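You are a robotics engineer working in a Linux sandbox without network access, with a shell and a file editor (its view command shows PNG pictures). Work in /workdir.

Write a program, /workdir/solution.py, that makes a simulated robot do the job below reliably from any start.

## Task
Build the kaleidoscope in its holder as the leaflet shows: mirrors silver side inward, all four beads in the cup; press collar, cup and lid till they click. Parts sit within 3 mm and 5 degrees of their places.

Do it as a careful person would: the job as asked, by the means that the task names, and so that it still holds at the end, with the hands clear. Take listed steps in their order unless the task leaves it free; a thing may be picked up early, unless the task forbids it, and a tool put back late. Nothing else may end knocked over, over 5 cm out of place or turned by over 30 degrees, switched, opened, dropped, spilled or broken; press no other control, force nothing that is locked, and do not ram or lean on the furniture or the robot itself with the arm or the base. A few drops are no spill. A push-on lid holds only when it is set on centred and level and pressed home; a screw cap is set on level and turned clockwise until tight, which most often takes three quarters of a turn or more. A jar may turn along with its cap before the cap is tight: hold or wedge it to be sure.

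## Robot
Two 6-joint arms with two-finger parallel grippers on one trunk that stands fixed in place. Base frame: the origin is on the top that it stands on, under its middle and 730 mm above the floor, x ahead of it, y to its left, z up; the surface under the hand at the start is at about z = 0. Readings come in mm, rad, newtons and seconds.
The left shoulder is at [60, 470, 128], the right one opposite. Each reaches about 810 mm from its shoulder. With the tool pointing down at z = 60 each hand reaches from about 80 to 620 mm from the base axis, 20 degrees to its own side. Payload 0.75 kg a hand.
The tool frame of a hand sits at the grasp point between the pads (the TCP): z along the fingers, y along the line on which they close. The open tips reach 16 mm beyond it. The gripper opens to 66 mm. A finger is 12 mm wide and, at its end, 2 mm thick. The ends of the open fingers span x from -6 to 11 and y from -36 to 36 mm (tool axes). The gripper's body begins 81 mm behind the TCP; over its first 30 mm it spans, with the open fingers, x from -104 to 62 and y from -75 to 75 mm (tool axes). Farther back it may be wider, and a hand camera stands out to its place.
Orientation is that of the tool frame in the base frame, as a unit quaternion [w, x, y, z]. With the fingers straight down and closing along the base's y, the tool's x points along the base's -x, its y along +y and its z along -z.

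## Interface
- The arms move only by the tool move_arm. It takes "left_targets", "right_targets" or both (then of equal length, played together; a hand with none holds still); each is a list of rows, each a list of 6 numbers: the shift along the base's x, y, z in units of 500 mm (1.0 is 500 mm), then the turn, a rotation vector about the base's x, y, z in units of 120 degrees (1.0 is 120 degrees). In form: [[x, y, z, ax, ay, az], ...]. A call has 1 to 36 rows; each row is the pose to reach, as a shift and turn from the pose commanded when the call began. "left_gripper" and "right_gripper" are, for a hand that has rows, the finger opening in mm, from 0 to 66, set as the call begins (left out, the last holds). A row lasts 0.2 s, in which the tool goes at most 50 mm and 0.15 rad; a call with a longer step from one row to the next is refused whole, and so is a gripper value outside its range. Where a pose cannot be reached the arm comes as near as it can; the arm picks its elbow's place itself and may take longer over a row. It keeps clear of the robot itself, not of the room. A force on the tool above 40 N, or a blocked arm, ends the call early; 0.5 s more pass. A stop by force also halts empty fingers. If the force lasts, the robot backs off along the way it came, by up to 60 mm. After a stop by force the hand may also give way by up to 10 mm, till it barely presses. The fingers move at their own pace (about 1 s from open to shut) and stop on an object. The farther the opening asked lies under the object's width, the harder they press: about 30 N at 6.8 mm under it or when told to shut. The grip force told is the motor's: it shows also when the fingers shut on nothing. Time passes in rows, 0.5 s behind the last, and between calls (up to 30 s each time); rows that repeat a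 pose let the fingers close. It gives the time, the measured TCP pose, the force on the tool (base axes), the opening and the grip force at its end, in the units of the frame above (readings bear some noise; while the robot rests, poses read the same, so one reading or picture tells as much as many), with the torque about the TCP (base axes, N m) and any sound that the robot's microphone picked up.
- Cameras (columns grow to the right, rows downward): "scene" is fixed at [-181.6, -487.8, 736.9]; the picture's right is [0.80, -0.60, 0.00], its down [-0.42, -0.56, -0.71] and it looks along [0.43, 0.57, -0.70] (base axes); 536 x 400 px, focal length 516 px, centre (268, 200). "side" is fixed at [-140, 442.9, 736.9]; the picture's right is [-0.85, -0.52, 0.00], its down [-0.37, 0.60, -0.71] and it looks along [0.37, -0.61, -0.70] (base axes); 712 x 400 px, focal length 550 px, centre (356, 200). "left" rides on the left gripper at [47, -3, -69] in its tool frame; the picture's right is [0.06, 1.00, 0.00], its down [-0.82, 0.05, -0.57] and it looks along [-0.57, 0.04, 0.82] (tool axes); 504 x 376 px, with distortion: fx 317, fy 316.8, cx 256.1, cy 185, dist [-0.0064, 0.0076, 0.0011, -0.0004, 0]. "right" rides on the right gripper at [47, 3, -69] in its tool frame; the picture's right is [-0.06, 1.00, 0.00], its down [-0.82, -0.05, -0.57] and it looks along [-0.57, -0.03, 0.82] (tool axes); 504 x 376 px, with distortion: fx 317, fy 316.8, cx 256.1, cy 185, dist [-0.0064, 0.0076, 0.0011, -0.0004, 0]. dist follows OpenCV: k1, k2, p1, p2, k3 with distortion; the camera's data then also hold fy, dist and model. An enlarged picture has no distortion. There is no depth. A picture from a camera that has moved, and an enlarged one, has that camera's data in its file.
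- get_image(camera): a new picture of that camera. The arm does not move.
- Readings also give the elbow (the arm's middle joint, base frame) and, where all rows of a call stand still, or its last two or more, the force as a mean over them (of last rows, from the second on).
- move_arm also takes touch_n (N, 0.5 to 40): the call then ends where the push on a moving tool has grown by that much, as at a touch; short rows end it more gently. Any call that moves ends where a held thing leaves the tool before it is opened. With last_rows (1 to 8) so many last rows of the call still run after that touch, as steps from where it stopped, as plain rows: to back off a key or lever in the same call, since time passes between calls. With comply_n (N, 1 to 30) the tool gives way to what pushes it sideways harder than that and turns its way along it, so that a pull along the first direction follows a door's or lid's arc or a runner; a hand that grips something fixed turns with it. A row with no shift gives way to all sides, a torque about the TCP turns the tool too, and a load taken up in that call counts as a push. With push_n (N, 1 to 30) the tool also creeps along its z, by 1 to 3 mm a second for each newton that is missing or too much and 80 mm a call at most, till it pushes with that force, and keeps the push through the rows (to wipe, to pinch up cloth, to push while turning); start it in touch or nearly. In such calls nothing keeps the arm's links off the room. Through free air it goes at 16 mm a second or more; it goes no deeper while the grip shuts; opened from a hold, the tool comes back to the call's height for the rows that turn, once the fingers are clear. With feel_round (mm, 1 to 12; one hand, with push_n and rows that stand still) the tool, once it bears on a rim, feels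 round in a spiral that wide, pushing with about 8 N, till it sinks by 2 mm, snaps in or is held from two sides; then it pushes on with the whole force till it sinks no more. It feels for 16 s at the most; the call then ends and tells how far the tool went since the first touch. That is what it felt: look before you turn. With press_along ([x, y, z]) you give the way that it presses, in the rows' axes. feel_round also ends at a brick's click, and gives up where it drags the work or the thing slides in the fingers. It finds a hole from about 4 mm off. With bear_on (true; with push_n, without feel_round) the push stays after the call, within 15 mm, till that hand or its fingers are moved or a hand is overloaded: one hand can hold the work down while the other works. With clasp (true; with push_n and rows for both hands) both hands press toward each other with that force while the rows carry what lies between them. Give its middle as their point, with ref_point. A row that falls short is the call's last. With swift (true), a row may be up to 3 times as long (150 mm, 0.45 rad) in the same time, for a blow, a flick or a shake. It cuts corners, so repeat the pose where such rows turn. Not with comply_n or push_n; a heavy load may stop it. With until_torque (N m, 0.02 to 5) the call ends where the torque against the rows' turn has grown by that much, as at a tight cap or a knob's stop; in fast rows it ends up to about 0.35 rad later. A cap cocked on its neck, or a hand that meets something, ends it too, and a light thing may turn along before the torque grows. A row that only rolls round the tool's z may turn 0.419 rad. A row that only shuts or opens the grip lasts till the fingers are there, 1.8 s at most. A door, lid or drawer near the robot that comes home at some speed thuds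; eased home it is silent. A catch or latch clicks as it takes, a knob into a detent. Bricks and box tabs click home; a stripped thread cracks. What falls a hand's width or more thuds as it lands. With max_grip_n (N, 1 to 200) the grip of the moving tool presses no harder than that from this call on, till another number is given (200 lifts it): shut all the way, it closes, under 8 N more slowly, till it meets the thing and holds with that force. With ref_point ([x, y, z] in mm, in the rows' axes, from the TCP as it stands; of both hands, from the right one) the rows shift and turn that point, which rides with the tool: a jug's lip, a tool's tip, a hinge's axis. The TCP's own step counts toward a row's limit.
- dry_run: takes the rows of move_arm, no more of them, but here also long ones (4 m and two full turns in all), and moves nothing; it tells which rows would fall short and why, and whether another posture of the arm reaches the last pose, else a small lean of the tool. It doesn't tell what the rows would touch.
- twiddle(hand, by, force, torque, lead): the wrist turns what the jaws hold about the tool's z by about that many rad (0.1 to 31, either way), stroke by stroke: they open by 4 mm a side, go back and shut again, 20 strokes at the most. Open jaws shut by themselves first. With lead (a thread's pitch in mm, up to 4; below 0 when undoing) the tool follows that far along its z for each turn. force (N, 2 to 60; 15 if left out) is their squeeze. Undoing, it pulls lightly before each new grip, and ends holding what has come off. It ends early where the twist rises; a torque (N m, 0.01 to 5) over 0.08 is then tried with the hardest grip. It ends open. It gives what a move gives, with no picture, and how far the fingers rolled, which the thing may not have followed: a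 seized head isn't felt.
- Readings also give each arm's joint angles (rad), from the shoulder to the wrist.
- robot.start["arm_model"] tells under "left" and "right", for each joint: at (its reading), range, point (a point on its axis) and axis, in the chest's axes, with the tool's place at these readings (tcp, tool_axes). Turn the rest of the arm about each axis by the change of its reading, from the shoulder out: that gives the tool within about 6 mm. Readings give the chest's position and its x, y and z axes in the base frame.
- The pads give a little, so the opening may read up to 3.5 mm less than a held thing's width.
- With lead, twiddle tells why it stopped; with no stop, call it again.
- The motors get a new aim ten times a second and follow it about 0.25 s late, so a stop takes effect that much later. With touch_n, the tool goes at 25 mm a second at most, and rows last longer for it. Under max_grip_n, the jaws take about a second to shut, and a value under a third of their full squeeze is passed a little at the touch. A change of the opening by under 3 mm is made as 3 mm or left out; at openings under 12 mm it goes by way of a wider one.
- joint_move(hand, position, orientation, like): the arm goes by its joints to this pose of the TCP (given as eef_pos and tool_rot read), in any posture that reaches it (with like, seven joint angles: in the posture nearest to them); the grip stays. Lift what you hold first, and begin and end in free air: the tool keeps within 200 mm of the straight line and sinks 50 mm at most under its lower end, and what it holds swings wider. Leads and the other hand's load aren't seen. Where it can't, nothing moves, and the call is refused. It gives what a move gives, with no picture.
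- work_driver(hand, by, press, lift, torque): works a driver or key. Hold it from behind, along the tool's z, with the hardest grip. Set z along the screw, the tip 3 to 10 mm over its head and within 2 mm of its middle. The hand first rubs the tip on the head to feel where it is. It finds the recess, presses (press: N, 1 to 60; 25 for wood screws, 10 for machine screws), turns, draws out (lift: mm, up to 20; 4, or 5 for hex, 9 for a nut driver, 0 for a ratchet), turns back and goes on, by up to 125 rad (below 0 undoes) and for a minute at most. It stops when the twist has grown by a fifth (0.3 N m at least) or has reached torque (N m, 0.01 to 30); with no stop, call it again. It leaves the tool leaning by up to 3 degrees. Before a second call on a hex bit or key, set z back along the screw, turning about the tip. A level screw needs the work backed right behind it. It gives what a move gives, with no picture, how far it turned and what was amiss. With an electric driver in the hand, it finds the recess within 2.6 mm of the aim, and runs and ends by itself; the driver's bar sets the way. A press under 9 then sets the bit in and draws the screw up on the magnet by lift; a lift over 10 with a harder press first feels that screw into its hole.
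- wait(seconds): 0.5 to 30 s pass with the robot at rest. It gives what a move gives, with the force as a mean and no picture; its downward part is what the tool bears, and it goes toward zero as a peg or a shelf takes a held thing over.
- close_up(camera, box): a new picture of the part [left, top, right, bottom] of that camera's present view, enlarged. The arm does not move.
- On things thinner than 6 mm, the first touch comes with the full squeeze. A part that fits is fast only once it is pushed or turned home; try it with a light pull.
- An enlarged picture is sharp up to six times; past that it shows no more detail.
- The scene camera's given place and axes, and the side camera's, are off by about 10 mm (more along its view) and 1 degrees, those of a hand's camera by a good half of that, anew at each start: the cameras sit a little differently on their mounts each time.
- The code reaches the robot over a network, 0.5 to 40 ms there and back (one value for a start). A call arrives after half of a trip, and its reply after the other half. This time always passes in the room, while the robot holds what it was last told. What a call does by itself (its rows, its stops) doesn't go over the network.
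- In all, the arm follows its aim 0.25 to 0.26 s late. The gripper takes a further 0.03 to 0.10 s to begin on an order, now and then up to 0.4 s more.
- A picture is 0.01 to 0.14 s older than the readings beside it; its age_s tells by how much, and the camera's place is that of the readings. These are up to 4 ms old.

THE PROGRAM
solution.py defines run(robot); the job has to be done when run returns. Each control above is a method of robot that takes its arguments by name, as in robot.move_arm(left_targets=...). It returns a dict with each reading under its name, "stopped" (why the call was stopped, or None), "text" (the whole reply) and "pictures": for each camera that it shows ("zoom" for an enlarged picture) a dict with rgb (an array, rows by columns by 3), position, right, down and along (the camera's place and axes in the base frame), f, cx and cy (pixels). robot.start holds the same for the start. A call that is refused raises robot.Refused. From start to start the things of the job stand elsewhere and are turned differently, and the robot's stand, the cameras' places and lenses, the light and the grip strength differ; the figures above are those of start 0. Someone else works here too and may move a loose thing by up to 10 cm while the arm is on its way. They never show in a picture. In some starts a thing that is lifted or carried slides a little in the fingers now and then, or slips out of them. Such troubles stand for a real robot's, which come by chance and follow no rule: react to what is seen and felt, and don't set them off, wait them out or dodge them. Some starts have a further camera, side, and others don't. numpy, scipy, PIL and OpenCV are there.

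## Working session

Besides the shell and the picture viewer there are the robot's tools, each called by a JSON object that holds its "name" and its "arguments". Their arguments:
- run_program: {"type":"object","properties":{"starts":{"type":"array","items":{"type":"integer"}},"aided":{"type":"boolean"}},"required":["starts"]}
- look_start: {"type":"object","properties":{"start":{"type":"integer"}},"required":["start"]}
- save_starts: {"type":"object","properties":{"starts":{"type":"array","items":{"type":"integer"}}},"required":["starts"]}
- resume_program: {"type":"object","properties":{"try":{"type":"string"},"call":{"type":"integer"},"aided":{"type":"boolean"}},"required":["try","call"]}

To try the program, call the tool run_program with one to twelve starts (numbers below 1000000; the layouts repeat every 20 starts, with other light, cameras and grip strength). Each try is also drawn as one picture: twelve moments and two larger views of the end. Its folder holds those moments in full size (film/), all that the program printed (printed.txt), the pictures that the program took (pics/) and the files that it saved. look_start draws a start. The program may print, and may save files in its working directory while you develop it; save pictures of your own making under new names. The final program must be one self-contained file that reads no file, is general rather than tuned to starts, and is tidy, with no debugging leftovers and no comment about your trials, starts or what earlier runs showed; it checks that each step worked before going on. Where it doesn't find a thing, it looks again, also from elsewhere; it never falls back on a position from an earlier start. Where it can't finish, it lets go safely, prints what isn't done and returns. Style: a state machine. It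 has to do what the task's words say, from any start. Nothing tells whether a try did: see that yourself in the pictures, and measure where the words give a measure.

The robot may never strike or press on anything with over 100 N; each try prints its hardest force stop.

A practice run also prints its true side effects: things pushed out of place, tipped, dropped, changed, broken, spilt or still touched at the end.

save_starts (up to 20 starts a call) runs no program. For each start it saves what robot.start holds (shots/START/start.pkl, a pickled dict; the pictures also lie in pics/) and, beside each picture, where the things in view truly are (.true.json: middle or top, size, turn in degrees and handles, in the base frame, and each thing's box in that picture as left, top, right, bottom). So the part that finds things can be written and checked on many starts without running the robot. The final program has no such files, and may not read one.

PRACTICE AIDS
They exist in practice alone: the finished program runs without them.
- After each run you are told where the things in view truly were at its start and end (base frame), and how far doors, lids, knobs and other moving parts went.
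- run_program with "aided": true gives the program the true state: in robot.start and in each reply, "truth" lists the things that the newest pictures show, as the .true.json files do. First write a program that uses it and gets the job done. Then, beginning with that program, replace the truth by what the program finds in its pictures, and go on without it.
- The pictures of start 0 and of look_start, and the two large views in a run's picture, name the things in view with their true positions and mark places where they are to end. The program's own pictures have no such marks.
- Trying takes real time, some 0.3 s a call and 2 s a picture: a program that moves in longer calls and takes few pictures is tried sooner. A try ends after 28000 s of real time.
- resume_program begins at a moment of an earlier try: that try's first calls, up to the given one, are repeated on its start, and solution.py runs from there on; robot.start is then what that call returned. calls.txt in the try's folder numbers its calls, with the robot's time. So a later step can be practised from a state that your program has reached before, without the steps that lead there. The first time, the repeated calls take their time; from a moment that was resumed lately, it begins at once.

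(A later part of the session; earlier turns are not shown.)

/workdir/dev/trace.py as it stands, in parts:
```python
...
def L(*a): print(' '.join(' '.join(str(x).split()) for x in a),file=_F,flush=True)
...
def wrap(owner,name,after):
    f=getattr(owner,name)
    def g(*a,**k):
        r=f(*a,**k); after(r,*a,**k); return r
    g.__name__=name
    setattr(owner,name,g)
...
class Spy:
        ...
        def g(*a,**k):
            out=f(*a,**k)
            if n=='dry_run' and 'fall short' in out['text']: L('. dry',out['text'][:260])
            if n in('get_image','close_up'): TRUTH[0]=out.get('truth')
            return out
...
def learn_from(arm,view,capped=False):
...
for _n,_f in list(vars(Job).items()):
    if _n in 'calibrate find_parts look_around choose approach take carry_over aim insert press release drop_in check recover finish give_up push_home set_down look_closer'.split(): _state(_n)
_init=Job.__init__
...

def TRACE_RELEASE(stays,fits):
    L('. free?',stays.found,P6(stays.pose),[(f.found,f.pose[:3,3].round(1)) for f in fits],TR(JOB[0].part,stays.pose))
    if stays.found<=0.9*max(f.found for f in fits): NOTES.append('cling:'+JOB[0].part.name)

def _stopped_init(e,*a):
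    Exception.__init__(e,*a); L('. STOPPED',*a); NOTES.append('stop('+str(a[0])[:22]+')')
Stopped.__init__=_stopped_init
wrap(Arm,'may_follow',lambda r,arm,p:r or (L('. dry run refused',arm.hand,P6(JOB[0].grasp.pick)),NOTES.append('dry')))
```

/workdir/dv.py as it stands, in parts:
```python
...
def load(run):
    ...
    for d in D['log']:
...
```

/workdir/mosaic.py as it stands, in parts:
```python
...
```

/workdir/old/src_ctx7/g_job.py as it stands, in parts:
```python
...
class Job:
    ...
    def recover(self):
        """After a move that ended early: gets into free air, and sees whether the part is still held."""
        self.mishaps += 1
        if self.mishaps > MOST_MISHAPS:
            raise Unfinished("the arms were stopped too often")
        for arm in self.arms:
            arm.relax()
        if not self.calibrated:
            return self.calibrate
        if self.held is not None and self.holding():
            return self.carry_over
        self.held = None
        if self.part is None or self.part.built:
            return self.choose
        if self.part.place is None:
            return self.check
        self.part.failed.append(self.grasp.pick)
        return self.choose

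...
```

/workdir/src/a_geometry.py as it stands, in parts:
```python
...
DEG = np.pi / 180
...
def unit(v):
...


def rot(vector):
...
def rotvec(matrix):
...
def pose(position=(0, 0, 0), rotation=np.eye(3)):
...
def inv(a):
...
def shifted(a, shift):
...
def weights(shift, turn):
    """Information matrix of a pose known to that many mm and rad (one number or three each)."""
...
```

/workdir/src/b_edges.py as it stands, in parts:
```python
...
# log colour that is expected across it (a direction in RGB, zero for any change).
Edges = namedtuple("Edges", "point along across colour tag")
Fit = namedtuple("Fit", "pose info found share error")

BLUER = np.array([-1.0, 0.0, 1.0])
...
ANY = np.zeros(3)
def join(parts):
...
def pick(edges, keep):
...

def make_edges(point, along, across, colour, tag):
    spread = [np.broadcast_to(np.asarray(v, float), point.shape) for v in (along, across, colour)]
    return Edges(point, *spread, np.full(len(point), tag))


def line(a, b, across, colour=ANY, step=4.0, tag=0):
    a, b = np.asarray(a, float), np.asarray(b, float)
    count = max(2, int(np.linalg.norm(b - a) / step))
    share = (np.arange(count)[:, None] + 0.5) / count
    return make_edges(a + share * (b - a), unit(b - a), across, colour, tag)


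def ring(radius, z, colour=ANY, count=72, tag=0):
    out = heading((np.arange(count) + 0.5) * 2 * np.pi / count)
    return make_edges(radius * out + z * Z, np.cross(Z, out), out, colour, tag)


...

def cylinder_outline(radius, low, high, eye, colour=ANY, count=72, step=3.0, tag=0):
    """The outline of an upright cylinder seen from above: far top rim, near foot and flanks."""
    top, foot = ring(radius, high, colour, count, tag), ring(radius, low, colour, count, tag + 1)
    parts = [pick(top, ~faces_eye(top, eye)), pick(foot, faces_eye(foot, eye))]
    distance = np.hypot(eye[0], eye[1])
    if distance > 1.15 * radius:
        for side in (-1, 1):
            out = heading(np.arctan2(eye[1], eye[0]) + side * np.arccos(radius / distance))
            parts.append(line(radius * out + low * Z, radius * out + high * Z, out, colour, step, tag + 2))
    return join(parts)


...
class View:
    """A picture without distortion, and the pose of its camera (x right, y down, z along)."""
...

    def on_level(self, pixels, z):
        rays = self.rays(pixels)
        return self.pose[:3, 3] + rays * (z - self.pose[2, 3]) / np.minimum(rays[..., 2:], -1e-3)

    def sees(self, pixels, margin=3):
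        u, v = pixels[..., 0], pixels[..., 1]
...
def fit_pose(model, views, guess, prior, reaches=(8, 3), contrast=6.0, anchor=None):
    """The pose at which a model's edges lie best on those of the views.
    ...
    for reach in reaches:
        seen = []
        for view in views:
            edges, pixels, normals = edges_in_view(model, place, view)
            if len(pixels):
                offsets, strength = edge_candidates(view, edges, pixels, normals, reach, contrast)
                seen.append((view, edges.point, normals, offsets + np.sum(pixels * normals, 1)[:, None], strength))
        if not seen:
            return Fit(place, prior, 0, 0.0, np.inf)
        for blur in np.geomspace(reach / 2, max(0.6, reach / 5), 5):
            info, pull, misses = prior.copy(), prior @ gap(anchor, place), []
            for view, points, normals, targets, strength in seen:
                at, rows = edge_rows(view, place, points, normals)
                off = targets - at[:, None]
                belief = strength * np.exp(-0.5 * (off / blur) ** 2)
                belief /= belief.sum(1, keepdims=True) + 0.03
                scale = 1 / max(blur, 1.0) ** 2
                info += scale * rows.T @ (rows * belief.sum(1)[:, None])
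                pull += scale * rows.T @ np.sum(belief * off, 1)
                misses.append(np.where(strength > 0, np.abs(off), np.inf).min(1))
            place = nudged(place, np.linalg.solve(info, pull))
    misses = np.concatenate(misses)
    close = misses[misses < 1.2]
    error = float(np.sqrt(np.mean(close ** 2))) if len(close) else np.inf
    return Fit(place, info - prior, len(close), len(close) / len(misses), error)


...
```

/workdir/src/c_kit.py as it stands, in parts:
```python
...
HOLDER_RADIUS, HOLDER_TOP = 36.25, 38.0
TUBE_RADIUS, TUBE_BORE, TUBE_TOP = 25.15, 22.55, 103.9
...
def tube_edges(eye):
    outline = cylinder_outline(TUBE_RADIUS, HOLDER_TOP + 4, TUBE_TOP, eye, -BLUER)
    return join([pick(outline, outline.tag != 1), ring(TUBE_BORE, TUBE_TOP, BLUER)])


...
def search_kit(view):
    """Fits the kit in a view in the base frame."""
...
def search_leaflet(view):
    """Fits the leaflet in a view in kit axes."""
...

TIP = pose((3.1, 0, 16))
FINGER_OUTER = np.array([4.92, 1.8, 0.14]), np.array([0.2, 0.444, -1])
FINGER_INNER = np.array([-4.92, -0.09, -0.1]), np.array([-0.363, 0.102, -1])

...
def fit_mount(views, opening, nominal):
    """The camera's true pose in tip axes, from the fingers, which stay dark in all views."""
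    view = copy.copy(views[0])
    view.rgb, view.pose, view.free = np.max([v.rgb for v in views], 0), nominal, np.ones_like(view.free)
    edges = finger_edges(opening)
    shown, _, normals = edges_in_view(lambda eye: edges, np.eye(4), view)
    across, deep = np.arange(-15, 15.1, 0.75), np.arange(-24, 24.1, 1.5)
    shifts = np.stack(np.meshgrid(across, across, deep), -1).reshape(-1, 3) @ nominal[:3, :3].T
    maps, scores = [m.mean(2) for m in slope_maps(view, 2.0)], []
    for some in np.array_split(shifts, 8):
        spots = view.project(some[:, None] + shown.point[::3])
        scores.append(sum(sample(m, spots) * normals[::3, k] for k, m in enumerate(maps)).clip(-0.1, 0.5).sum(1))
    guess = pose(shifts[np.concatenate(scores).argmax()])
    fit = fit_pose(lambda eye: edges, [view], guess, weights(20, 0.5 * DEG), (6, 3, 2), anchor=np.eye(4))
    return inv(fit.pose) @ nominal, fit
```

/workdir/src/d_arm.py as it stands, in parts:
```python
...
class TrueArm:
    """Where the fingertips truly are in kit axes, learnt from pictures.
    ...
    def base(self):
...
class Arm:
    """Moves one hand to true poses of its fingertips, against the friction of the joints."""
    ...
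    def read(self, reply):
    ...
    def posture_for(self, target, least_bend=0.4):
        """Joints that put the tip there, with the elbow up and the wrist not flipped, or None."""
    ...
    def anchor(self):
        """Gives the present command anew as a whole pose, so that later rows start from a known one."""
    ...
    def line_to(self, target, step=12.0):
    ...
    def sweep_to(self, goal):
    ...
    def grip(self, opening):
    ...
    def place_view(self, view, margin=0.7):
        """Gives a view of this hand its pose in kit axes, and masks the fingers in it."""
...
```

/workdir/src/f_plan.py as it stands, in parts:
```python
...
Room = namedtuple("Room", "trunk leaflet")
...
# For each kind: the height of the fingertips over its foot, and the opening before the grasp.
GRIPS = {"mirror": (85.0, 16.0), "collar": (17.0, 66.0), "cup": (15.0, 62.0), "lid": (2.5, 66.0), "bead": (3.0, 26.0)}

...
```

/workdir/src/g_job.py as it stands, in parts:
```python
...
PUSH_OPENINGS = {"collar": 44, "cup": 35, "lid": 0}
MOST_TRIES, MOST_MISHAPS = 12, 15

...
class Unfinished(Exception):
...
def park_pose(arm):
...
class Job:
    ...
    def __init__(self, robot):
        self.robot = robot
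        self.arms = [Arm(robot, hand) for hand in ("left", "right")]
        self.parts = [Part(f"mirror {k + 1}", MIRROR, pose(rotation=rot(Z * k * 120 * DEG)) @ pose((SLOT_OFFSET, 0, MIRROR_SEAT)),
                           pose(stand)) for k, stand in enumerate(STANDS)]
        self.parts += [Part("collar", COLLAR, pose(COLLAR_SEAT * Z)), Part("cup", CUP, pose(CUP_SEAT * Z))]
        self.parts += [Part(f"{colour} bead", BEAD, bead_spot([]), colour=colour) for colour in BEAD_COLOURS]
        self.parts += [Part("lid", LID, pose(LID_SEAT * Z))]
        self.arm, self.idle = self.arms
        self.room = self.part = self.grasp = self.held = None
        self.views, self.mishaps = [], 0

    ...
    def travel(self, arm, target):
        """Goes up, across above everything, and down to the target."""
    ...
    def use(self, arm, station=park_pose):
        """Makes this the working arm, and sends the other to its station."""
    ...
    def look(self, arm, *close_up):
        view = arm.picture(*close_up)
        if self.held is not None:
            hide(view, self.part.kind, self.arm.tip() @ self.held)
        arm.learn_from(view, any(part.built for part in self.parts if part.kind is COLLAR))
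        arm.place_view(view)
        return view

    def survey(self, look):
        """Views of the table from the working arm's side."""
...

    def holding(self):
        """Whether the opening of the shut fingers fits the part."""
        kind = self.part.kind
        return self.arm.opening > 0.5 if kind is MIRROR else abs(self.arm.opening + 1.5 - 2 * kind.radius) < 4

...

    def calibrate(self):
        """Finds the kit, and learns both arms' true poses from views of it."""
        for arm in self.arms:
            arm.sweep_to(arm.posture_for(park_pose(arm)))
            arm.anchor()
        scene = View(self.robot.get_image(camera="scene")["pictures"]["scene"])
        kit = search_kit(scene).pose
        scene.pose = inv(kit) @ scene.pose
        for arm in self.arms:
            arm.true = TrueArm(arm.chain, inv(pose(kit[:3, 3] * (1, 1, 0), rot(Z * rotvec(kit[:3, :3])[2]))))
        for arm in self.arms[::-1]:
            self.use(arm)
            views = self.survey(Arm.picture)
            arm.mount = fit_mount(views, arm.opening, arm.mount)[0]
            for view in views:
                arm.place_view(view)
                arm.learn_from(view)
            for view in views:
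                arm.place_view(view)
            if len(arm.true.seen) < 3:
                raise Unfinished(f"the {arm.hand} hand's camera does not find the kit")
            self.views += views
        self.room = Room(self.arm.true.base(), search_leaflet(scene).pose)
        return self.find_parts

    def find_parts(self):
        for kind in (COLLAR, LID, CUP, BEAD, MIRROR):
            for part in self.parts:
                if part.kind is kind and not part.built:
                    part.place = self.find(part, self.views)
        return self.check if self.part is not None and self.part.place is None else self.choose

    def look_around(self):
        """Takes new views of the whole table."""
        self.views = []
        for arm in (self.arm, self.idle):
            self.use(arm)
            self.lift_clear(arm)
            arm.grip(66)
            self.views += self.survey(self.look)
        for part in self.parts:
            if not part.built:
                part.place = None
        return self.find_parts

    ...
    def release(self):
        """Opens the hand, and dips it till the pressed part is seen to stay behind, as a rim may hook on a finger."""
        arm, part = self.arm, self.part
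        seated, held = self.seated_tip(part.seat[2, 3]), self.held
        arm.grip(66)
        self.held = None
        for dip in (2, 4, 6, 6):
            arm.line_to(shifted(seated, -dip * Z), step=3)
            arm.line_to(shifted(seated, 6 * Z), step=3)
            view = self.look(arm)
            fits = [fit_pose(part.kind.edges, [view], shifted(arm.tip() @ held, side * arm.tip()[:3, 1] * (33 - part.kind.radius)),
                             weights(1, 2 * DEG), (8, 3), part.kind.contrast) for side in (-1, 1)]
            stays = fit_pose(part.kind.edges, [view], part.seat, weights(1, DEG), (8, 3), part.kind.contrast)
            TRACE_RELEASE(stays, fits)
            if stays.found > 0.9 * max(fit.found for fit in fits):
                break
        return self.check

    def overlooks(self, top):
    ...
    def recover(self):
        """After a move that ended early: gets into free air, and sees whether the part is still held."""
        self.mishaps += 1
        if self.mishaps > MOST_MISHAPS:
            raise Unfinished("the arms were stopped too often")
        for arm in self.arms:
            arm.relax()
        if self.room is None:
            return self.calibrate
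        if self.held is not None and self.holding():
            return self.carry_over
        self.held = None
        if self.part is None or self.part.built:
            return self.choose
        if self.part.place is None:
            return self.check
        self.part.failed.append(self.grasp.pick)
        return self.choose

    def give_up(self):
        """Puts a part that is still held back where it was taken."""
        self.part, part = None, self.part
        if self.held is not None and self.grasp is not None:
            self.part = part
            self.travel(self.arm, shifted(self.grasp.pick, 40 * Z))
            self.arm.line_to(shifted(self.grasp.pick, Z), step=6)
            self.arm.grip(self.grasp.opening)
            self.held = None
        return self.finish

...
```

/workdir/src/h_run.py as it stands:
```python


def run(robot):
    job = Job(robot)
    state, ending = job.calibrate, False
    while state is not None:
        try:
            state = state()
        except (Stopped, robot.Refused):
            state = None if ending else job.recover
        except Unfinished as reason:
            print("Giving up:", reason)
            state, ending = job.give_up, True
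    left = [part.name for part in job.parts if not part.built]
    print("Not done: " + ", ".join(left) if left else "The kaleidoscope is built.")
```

```bash
cd /workdir && ls; ls runs | tail -5; ls runs/025 | head -20; ls runs/025/* | head -30; ls shots | tr '\n' ' '; cat dv.py | head -80
```

```text
build.py
dev
dev_list.py
devlib.py
dv.py
mosaic.py
old
pics
runs
shots
solution.py
src
start0
027_start240
027_start241
027_start245
027_start248
027_start257
0 1 10 11 12 13 14 15 16 17 18 19 2 3 4 5 6 7 8 9 import glob,pickle,sys,time,os
for f in sorted(glob.glob('/workdir/src/[a-y]_*.py')): exec(compile(open(f).read(),f,'exec'))
np.set_printoptions(precision=2,suppress=True,linewidth=200)
from mosaic import mosaic
def draw(view,items,scale=2,text=''):
    im=cv2.resize(view.rgb.clip(0,255).astype(np.uint8)[:,:,::-1],None,fx=scale,fy=scale,interpolation=cv2.INTER_CUBIC)
    for model,place in items:
        e,px,n=edges_in_view(model,place,view)
        if len(px)==0: continue
        off,st=edge_candidates(view,e,px,n,3,3.0)
        miss=np.where(st>0,np.abs(off),9).min(1)
        for p,m in zip(px,miss):
            cv2.circle(im,tuple(np.round(((p+.5)*scale-.5)*16).astype(int)),12,(0,255,0) if m<1.2 else (0,0,255),-1,cv2.LINE_AA,4)
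    cv2.putText(im,text,(3,28),0,0.5,(0,255,255),1)
    return im
def bundle(builder,G,names,groups,iters=(5,3,2,2),prior=None,contrast=6.0,extra=False,verbose=True):
    """groups: list of [views, place]; builder(eye,g). Refines G[names] and each place."""
    prior=weights(30,5*DEG) if prior is None else prior
    for reach in iters:
        n=len(names)+(3 if extra else 0); H=np.eye(n)*0.05; b=np.zeros(n); tags={}; fits=[]
        for gr in groups:
            f=fit_pose(lambda eye:builder(eye,G),gr[0],gr[1],prior,(reach,2),contrast); gr[1]=f.pose; fits.append(f)
            RR=[];DD=[];OO=[];WW=[]
            for v in gr[0]:
                e,px,nm=edges_in_view(lambda eye:builder(eye,G),gr[1],v)
                if len(px)==0: continue
                off,st=edge_candidates(v,e,px,nm,reach,contrast)
                k=np.argmax(st*np.exp(-.5*(off/(reach/1.5))**2),1); o=off[np.arange(len(k)),k]; ok=st[np.arange(len(k)),k]>0
                at,rows=edge_rows(v,gr[1],e.point,nm); D=np.zeros((len(at),n))
                for j,name in enumerate(names):
                    g=dict(G); g[name]+=1e-5
                    e2,px2,_=edges_in_view(lambda eye:builder(eye,g),gr[1],v)
                    if len(px2)==len(px): D[:,j]=np.sum((px2-px)*nm,1)/1e-5
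                if extra: D[:,-3]=np.sum((px-(v.cx,v.cy))*nm,1)/100; D[:,-2:]=nm
                D[np.abs(D).max(1)>1e3]=0
                w=ok/(1+(o/(reach/3))**2)**2
                RR.append(rows);DD.append(D);OO.append(o);WW.append(w)
                for t,a,c in zip(e.tag,o,ok): tags.setdefault(t,[]).append(a if c else np.nan)
            if not RR: continue
            rows,D,o,w=map(np.concatenate,(RR,DD,OO,WW))
            A=np.linalg.inv(rows.T@(rows*w[:,None])+prior); C=D.T@(rows*w[:,None])
            H+=D.T@(D*w[:,None])-C@A@C.T; b+=D.T@(w*o)-C@A@(rows.T@(w*o))
        d=np.linalg.solve(H,b)
        for j,name in enumerate(names): G[name]+=d[j]
    if verbose:
        sd=0.4*np.sqrt(np.diag(np.linalg.inv(H)))
        print(' '.join(f'{k}={G[k]:.2f}({s:.2f})' for k,s in zip(names,sd)), d[len(names):])
        print(' '.join(f'{t}:n{len(a)},{np.mean(np.abs(a)<1.2):.2f},{np.nanmedian(a):+.2f},{np.nanmedian(np.abs(a)):.2f}|' for t,a in sorted(tags.items())))
    return fits
def load(run):
    D=pickle.load(open(f'/workdir/runs/{run}/log.pkl','rb')); V=[]
    for d in D['log']:
        v=View.__new__(View); v.__dict__.update(d); v.rgb=d['rgb'].astype(np.float32); V.append(v)
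    D['views']=V
    return D
def ortho(v,origin,ax,ay,half,res,gain=1.0,grid=5):
    hx,hy=np.broadcast_to(half,2)
    a=np.arange(-hx,hx,1/res); b=np.arange(-hy,hy,1/res)
    P=np.array(origin,float)+a[None,:,None]*np.array(ax,float)-b[:,None,None]*np.array(ay,float)
    im=(255*(sample(v.rgb,v.project(P))*gain/255).clip(0,1)**0.7).astype(np.uint8)[:,:,::-1].copy()
    for g in np.arange(-(hx//grid)*grid,hx,grid):
        for h in np.arange(-(hy//grid)*grid,hy,grid):
            cv2.circle(im,(int((g+hx)*res),int((h+hy)*res)),2 if g==0 or h==0 else 1,(0,255,0),-1)
    return im
class Fake:
    def __init__(s,start): s.start=start
def recal(D,model=None):
    """relearn both arms from all wide views, tube views first; re-place all views"""
    arms={}
    for h in('left','right'):
        a=Arm(Fake(D['start']),h); d=D['arms'][h]; a.mount=d['mount']; a.true.stand=d['stand']; arms[h]=a
        vs=[v for v in D['views'] if v.hand==h and v.width==504 and v.f<330]
        vs=vs[1:]+vs[:1]
        for v in vs:
            a.place_view(v); a.learn_from(v)
        for v in D['views']:
            if v.hand==h: a.place_view(v)
    D['A']=arms
    return D
def truth_of(D,name):ls: cannot access 'runs/025': No such file or directory
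ls: cannot access 'runs/025/*': No such file or directory
```

```bash
cd /workdir && python3 - <<'E'
import json,glob,collections
for d in sorted(glob.glob('shots/*'),key=lambda s:int(s.split('/')[1])):
    f=glob.glob(d+'/**/*scene*.true.json',recursive=True)
    if not f: continue
    t=json.load(open(f[0])); t=t.get('things',t) if isinstance(t,dict) else t
    print(d,[ (x.get('yaw'),x.get('tilt')) for x in t if x['name']=='mirror strip'], 'side' if glob.glob(d+'/**/*side.png',recursive=True) else '')
E
```

```text
shots/0 [(-90.0, 0), (-90.0, 0), (-90.0, 0)] side
shots/1 [(-90.0, 0), (-90.0, 0), (-90.0, 0)] side
shots/2 [(-90.0, 0), (-90.0, 0), (-90.0, 0)] side
shots/3 [(-90.0, 0), (-90.0, 0), (-90.0, 0)] side
shots/4 [(-90.0, 0), (-90.0, 0), (-90.0, 0)] side
shots/5 [(-90.0, 0), (-90.0, 0), (-90.0, 0)] side
shots/6 [(-90.0, 0), (-90.0, 0), (-90.0, 0)] side
shots/7 [(-90.0, 0), (-90.0, 0), (-90.0, 0)] side
shots/8 [(-90.0, 0), (-90.0, 0), (-90.0, 0)] side
shots/9 [(-90.0, 0), (-90.0, 0), (-90.0, 0)] side
shots/10 [(-90.0, 0), (-90.0, 0), (-90.0, 0)] side
shots/11 [(-90.0, 0), (-90.0, 0), (-90.0, 0)] side
shots/12 [(-90.0, 0), (-90.0, 0), (-90.0, 0)] side
shots/13 [(-90.0, 0), (-90.0, 0), (-90.0, 0)] side
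shots/14 [(-90.0, 0), (-90.0, 0), (-90.0, 0)] side
shots/15 [(-90.0, 0), (-90.0, 0), (-90.0, 0)] side
shots/16 [(-90.0, 0), (-90.0, 0), (-90.0, 0)] side
shots/17 [(-90.0, 0), (-90.0, 0), (-90.0, 0)] side
shots/18 [(-90.0, 0), (-90.0, 0), (-90.0, 0)] side
shots/19 [(-90.0, 0), (-90.0, 0), (-90.0, 0)] side
```

```bash
cd /workdir && cp -r src old/src_ctx8a && ls runs/025_start219 runs/025_start219/pics | head -30; ls runs/025_start219/pics | wc -l; cat > /tmp/t.py <<'E'
from dv import *
import json
rows=[]
for s in range(0,20,2):
    st=pickle.load(open(f'shots/{s}/start.pkl','rb'))
    t=json.load(open(glob.glob(f'shots/{s}/**/*scene*.true.json',recursive=True)[0])); t=t.get('things',t) if isinstance(t,dict) else t
    tube=[x for x in t if x['name']=='kaleidoscope tube']
    out=[]
    for cam in ('scene','side'):
        v=View(st['pictures'][cam]); t0=time.time(); f=search_kit(v)
        v.pose=inv(f.pose)@v.pose; g=search_leaflet(v)
        out.append(f"{cam} {f.found} {f.share:.2f} {f.pose[:3,3].round(0)} {rotvec(f.pose[:3,:3])[2]/DEG:.0f} leaf {g.found} {g.share:.2f} {g.pose[:3,3].round(0)} {time.time()-t0:.0f}s")
    print(s,tube and tube[0]['centre'],' | '.join(out))
E
python3 - < /tmp/t.py
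```

```text
runs/025_start219:
calls.txt
film
film.png
log.pkl
log.txt
pics
printed.txt
solution.py

runs/025_start219/pics:
000_left.json
000_left.png
000_right.json
000_right.png
000_scene.json
000_scene.png
000_side.json
000_side.png
006_scene.json
006_scene.png
009_right.json
009_right.png
011_right.json
011_right.png
014_right.json
014_right.png
016_right.json
016_right.png
019_right.json
180
0 [183.0, -10.0, 58.0] scene 667 0.82 [182.  -5.  -7.] 1 leaf 612 0.94 [196.  -2.   0.] 5s | side 576 0.76 [194. -12.   5.] 1 leaf 423 0.65 [196.  -3.  -0.] 5s
2 [183.0, 40.0, 58.0] scene 629 0.77 [175.  32.   4.] 1 leaf 567 0.87 [156.  29.  -0.] 5s | side 596 0.75 [190.  41.   3.] -0 leaf 573 0.88 [162.  33.   0.] 5s
4 [] scene 547 0.69 [196.  50. -24.] 1 leaf 467 0.72 [187.  -1.   0.] 5s | side 595 0.76 [167.  48.   6.] 1 leaf 606 0.93 [182.  -5.   0.] 5s
6 [183.0, 40.0, 58.0] scene 590 0.76 [178.  58.   6.] 0 leaf 524 0.93 [220.  -5.  -0.] 5s | side 516 0.68 [188.  69. -12.] 0 leaf 400 0.61 [222.  -3.   0.] 5s
8 [183.0, 40.0, 58.0] scene 575 0.72 [191.  43. -12.] 0 leaf 567 0.88 [161. -18.  -0.] 5s | side 654 0.81 [183.  39.  -6.] -0 leaf 560 0.86 [161. -17.   0.] 4s
10 [183.0, 40.0, 58.0] scene 559 0.71 [171.  33. -11.] -0 leaf 440 0.67 [213. -11.   0.] 4s | side 688 0.84 [190.  58.   8.] -0 leaf 588 0.90 [210. -11.   0.] 4s
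12 [183.0, 40.0, 58.0] scene 516 0.65 [182.  57.  18.] 0 leaf 633 0.97 [190. -18.  -0.] 5s | side 586 0.77 [194.  44.  -5.] -0 leaf 348 0.53 [190. -15.   0.] 5s
14 [183.0, 40.0, 58.0] scene 635 0.79 [184.  59. -14.] 1 leaf 515 0.79 [172.  39.  -0.] 5s | side 718 0.87 [189.  34.  -3.] 0 leaf 488 0.75 [173.  39.   0.] 5s
16 [183.0, 40.0, 58.0] scene 714 0.87 [198.  56.  19.] 0 leaf 372 0.57 [243. -20.   0.] 5s | side 681 0.83 [179.  37.  -9.] -0 leaf 505 0.77 [242. -20.  -0.] 5s
18 [183.0, 40.0, 58.0] scene 574 0.72 [203.   3.   5.] -0 leaf 627 0.96 [158. -22.  -0.] 5s | side 623 0.78 [196.  56.  -2.] 1 leaf 585 0.90 [160. -21.   0.] 5s
```

```bash
cd /workdir && for d in runs/0[012]*; do p=$d/printed.txt; [ -f $p ] && grep -H "^built" $p | cut -c1-190; done | sed 's/runs\///; s/\/printed.txt//' | tail -110
```

```text
011_start101:built ['lid'] tries [1, 1, 1, 1, 1, 1, 1, 1, 3, 1] 813s
012_start200:built 3 1119000000 864s carry_over:collar:stopped in row 5 (left hand): the held t recover:collar look_around:collar look_around:collar look_around:collar look_
012_start202:built 9 1131111113 1100s look_around:lid
012_start203:built 2 2190000000 505s 
012_start204:built 5 1121110000 614s 
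012_start205:built 10 1211111111 1065s 
012_start206:built 6 2111119000 734s recover:green recover:green recover:green recover:green recover:green recover:green recover:green recover:green
012_start207:built 1 2900000000 703s insert:mirror 2:stopped in row 9 (left hand): the force  recover:mirror 2
012_start208:built 10 1111111111 998s 
013_start203:built 3 1140000000 453s 
013_start208:built 3 1120000000 392s 
014_start200:built 0 13000000000 704s look_around:mirror 1 look_around:mirror 1 look_around:mirror 1 look_around:mirror 1 look_around:mirror 1 look_around:mirror 1 look_arou
014_start202:built 8 12121111130 883s look_around:purple bead look_around:purple bead look_around:purple bead look_around:purple bead look_around:purple bead look_around:pur
014_start204:built 10 1111111111 690s 
014_start206:built 10 2111151111 825s look_around:red bead look_around:red bead
014_start207:built 7 11112111300 828s look_around:orange bead look_around:orange bead look_around:orange bead look_around:orange bead look_around:orange bead look_around:ora
014_start209:built 9 1211111119 819s slid:mirror[-1.  1.  8.] look_around:lid look_around:lid
014_start210:built 6 21111113000 947s look_around:green bead look_around:green bead look_around:green bead look_around:green bead look_around:green bead look_around:green be
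014_start211:built 10 1111111112 647s slid:lid[-1. -0.  6.]
021_start200:built 8 11211315130 1592s look_around:red bead look_around:red bead look_around:orange bead take:purple bead:stopped in row 3 (right hand): the force recover:pu
021_start202:built 10 1211166111 1063s look_around:red bead recover:red bead look_around:red bead recover:green bead look_around:green bead look_around:green bead recover:gr
021_start207:built 10 1111111311 737s look_around:orange bead
021_start209:built 10 2111111111 724s slid:mirror[-0.  0.  4.]
021_start210:built 10 1111111166 1126s look_around:purple bead look_around:purple bead look_around:purple bead look_around:purple bead look_around:purple bead recover:lid lo
021_start212:built 10 1113111111 758s look_around:collar
021_start213:built 10 1111111111 672s 
021_start214:built 10 1111113111 734s look_around:green bead
021_start215:built 10 1121111111 724s 
021_start216:built 10 1111311111 824s recover:cup look_around:cup look_around:cup
023_start200:built 10 1111111111 920s slid:mirror[-5.  1.  5.] slid:mirror[ 4. -0. -5.] slid:cup[0. 0. 7.] dry dry
023_start210:built 10 1211111111 911s 
023_start217:built 10 1121111111 935s 
023_start218:built 10 2111111111 981s dry dry dry dry dry dry dry dry
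023_start219:built 10 1121111611 1076s dry dry dry dry dry dry dry dry dry dry dry dry dry dry dry look_around:orange bead
023_start221:built 10 1111111121 930s dry dry dry dry dry dry dry dry
023_start223:built 10 1121111311 1099s dry dry dry dry dry dry dry dry dry dry dry look_around:orange bead
023_start225:built 4 1111200000 436s dry dry dry dry dry dry dry dry
024_start219:built 4 11111300000 993s dry dry dry dry dry dry dry dry dry dry look_around:cup look_around:cup look_around:cup look_around:cup look_around:cup look_around:cup
024_start224:built 10 1111311111 780s dry dry dry dry dry
024_start225:built 10 1111211111 794s dry dry dry dry dry dry dry dry dry
024_start226:built 10 2111111111 820s dry dry dry dry dry dry dry dry dry dry
024_start227:built 10 1111111111 856s dry dry
024_start229:built 10 1111112111 841s dry dry
024_start230:built 10 2111113111 902s slid:cup[-1. -0.  5.] look_around:green bead dry dry dry dry
024_start234:built 10 1211411111 894s dry dry dry dry dry dry dry dry dry dry dry dry dry dry dry dry dry look_around:cup dry dry dry dry dry dry dry
024_start235:built 10 2111111211 832s dry dry dry dry dry dry dry dry dry dry
024_start239:built 10 1111111111 786s dry dry dry dry dry dry dry dry dry
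025_start219:built 10 1111111111 882s 
025_start220:built 10 1111211111 877s dry dry dry dry dry dry dry
025_start222:built 10 1111111111 891s 
025_start228:built 10 1111111111 873s 
025_start231:built 10 1111111111 805s 
025_start232:built 10 1131111111 907s 
025_start233:built 10 1111111111 877s 
025_start236:built 10 1111111111 916s 
025_start237:built 10 1111111111 925s 
025_start238:built 10 1111111111 838s 
026_start240:built 3 1100000000 120s 
026_start241:built 3 1100000000 105s 
026_start245:built 3 1100000000 116s 
026_start248:built 3 1100000000 104s 
026_start251:built 3 1100000000 124s 
026_start257:built 3 1100000000 120s 
027_start240:built 7 1111110000 261s 
027_start241:built 7 1111110000 264s 
027_start245:built 7 1111110000 270s 
027_start248:built 7 1111110000 243s 
027_start257:built 7 1111110000 240s 
```

```bash
cd /workdir && python3 - <<'E'
import re
def sub(path,a,b,count=1):
    s=open(path).read(); assert a in s,(path,a); s=s.replace(a,b) if count==0 else s.replace(a,b,count); open(path,'w').write(s)
B='src/b_edges.py'
sub(B,'Edges = namedtuple("Edges", "point along across colour tag")\nFit = namedtuple("Fit", "pose info found share error")',
 'Edges = namedtuple("Edges", "point along across colour")\n# A fitted pose, the information that the pictures gave on it, and the count and share of samples that met an edge.\nFit = namedtuple("Fit", "pose info found share")')
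sub(B,'''def make_edges(point, along, across, colour, tag):
    spread = [np.broadcast_to(np.asarray(v, float), point.shape) for v in (along, across, colour)]
    return Edges(point, *spread, np.full(len(point), tag))
''','''def make_edges(point, along, across, colour):
    return Edges(point, *(np.broadcast_to(np.asarray(v, float), point.shape) for v in (along, across, colour)))
''')
sub(B,'def line(a, b, across, colour=ANY, step=4.0, tag=0):','def line(a, b, across, colour=ANY, step=4.0):')
sub(B,'unit(b - a), across, colour, tag)','unit(b - a), across, colour)')
sub(B,'def ring(radius, z, colour=ANY, count=72, tag=0):','def ring(radius, z, colour=ANY, count=72):')
sub(B,'np.cross(Z, out), out, colour, tag)','np.cross(Z, out), out, colour)')
sub(B,'''def cylinder_outline(radius, low, high, eye, colour=ANY, count=72, step=3.0, tag=0):''','''def cylinder_outline(radius, low, high, eye, colour):''')
sub(B,'top, foot = ring(radius, high, colour, count, tag), ring(radius, low, colour, count, tag + 1)','top, foot = ring(radius, high, colour), ring(radius, low, colour)')
sub(B,'out, colour, step, tag + 2))','out, colour, 3.0))')
sub(B,'''    def on_level(self, pixels, z):
        rays = self.rays(pixels)
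        return self.pose[:3, 3] + rays * (z - self.pose[2, 3]) / np.minimum(rays[..., 2:], -1e-3)

''','')
sub(B,'return Fit(place, prior, 0, 0.0, np.inf)','return Fit(place, prior, 0, 0.0)')
sub(B,'''    misses = np.concatenate(misses)
    close = misses[misses < 1.2]
    error = float(np.sqrt(np.mean(close ** 2))) if len(close) else np.inf
    return Fit(place, info - prior, len(close), len(close) / len(misses), error)
''','''    close = np.concatenate(misses) < 1.2
    return Fit(place, info - prior, int(close.sum()), float(close.mean()))
''')
C='src/c_kit.py'
sub(C,'''    outline = cylinder_outline(TUBE_RADIUS, HOLDER_TOP + 4, TUBE_TOP, eye, -BLUER)
    return join([pick(outline, outline.tag != 1), ring(TUBE_BORE, TUBE_TOP, BLUER)])''','''    outline = cylinder_outline(TUBE_RADIUS, HOLDER_TOP + 4, TUBE_TOP, eye, -BLUER)
    return join([pick(outline, outline.point[:, 2] > HOLDER_TOP + 4), ring(TUBE_BORE, TUBE_TOP, BLUER)])''')
G='src/g_job.py'
sub(G,'''        for dip in (2, 4, 6, 6):
            arm.line_to(shifted(seated, -dip * Z), step=3)
            arm.line_to(shifted(seated, 6 * Z), step=3)
            view = self.look(arm)
            fits = [fit_pose(part.kind.edges, [view], shifted(arm.tip() @ held, side * arm.tip()[:3, 1] * (33 - part.kind.radius)),
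                             weights(1, 2 * DEG), (8, 3), part.kind.contrast) for side in (-1, 1)]
            stays = fit_pose(part.kind.edges, [view], part.seat, weights(1, DEG), (8, 3), part.kind.contrast)
            TRACE_RELEASE(stays, fits)
            if stays.found > 0.9 * max(fit.found for fit in fits):
                break
        return self.check
''','''        for dip in (2, 4, 6, 6):
            arm.line_to(shifted(seated, -dip * Z), step=3)
            arm.line_to(shifted(seated, 6 * Z), step=3)
            if self.stays_behind(held):
                break
        return self.check
''')
sub(G,'''    def holding(self):''','''    def stays_behind(self, held):
        """Whether the part just let go looks more as if on its seat than as if on either finger."""
        kind, view, tip = self.part.kind, self.look(self.arm), self.arm.tip()
        hanging = [shifted(tip @ held, side * tip[:3, 1] * (FULL_OPENING / 2 - kind.radius)) for side in (-1, 1)]
        rivals = [fit_pose(kind.edges, [view], place, weights(1, 2 * DEG), (8, 3), kind.contrast).found for place in hanging]
        return fit_pose(kind.edges, [view], self.part.seat, weights(1, DEG), (8, 3), kind.contrast).found > 0.9 * max(rivals)

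    def holding(self):''')
sub(G,'arm.grip(66)','arm.grip(FULL_OPENING)',0)
sub(C,'TIP = pose((3.1, 0, 16))\n','TIP = pose((3.1, 0, 16))\nFULL_OPENING = 66.0\n')
sub('src/f_plan.py','"collar": (17.0, 66.0), "cup": (15.0, 62.0), "lid": (2.5, 66.0), "bead": (3.0, 26.0)}','"collar": (17.0, FULL_OPENING), "cup": (15.0, 62.0),\n         "lid": (2.5, FULL_OPENING), "bead": (3.0, 26.0)}')
s=open(G).read()
a=s.index('    def calibrate(self):'); b=s.index('    def find_parts(self):')
s=s[:a]+'''    def find_kit(self):
        """Parks the arms and finds the kit and the leaflet; the fixed cameras take turns if it has to look again."""
        if self.searches == MOST_SEARCHES:
            raise Unfinished("the kit is not found")
        for arm in self.arms:
            arm.sweep_to(arm.posture_for(park_pose(arm)))
            arm.anchor()
        cameras = [name for name in ("scene", "side") if name in self.robot.start["pictures"]]
        camera = cameras[self.searches % len(cameras)]
        self.searches += 1
        view = View(self.robot.get_image(camera=camera)["pictures"][camera])
        kit = search_kit(view)
        if kit.share < 0.45:
            return self.find_kit
        view.pose = inv(kit.pose) @ view.pose
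        stand = inv(pose(kit.pose[:3, 3] * (1, 1, 0), rot(Z * rotvec(kit.pose[:3, :3])[2])))
        self.room = Room(stand, search_leaflet(view).pose)
        for arm in self.arms:
            arm.true = TrueArm(arm.chain, stand)
        return self.calibrate

    def calibrate(self):
        """Learns how each hand's camera sits, and each arm's true pose, from views of the kit."""
        surveys = []
        for arm in self.arms[::-1]:
            self.use(arm)
            views = self.survey(Arm.picture)
            arm.mount = fit_mount(views, arm.opening, arm.mount)
            for view in views:
                arm.place_view(view)
                arm.learn_from(view)
            for view in views:
                arm.place_view(view)
            if len(arm.true.seen) < 3:
                return self.find_kit
            surveys += views
        self.views, self.room = surveys, self.room._replace(trunk=self.arm.true.base())
        self.calibrated = True
        return self.find_parts

'''+s[b:]
s=s.replace('MOST_TRIES, MOST_MISHAPS = 12, 15','MOST_SEARCHES, MOST_TRIES, MOST_MISHAPS = 4, 12, 15')
s=s.replace('self.views, self.mishaps = [], 0','self.views, self.calibrated = [], False\n        self.searches = self.mishaps = 0')
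s=s.replace('''        if self.room is None:
            return self.calibrate''','''        if not self.calibrated:
            return self.find_kit''')
s=s.replace('''        self.part, part = None, self.part
        if self.held is not None and self.grasp is not None:
            self.part = part
            self.travel(''','''        if self.held is not None:
            self.travel(''')
open(G,'w').write(s)
sub(C,'return inv(fit.pose) @ nominal, fit','return inv(fit.pose) @ nominal')
sub('src/h_run.py','job.calibrate, False','job.find_kit, False')
T='dev/trace.py'
s=open(T).read()
a=s.index('def TRACE_RELEASE'); b=s.index('def _stopped_init')
s=s[:a]+"wrap(Job,'stays_behind',lambda r,j,h:(L('. free?',r),r or NOTES.append('cling:'+j.part.name)))\n\n"+s[b:]
s=s.replace("'calibrate find_parts","'find_kit calibrate find_parts")
s=s.replace(",NOTES.append('dry')))",",'dry' in NOTES or NOTES.append('dry')))")
open(T,'w').write(s)
E
grep -n "tag\|\.error\|on_level" src/*.py dev/trace.py; python3 build.py dev/trace.py
python3 - <<'E'
import ast,re
src=''.join(open(f).read() for f in sorted(__import__('glob').glob('/workdir/src/[a-y]_*.py')))
t=ast.parse(src)
names=set()
for n in ast.walk(t):
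    if isinstance(n,(ast.FunctionDef,ast.ClassDef)): names.add(n.name)
    if isinstance(n,ast.Name) and isinstance(n.ctx,ast.Store): names.add(n.id)
    if isinstance(n,ast.Attribute) and isinstance(n.ctx,ast.Store): names.add(n.attr)
    if isinstance(n,ast.arg): names.add(n.arg)
for n in sorted(names):
    if len(re.findall(r'\b'+n+r'\b',src))<2: print('unused',n)
print(max(len(l) for l in src.split('\n')), sum(len(l)>120 for l in src.split('\n')), sum(len(l)>130 for l in src.split('\n')))
E
```

```text
src/g_job.py:284:        """Comes down toward the part in two stages, and finds it anew at each."""
built 1824 lines
133 27 4
```

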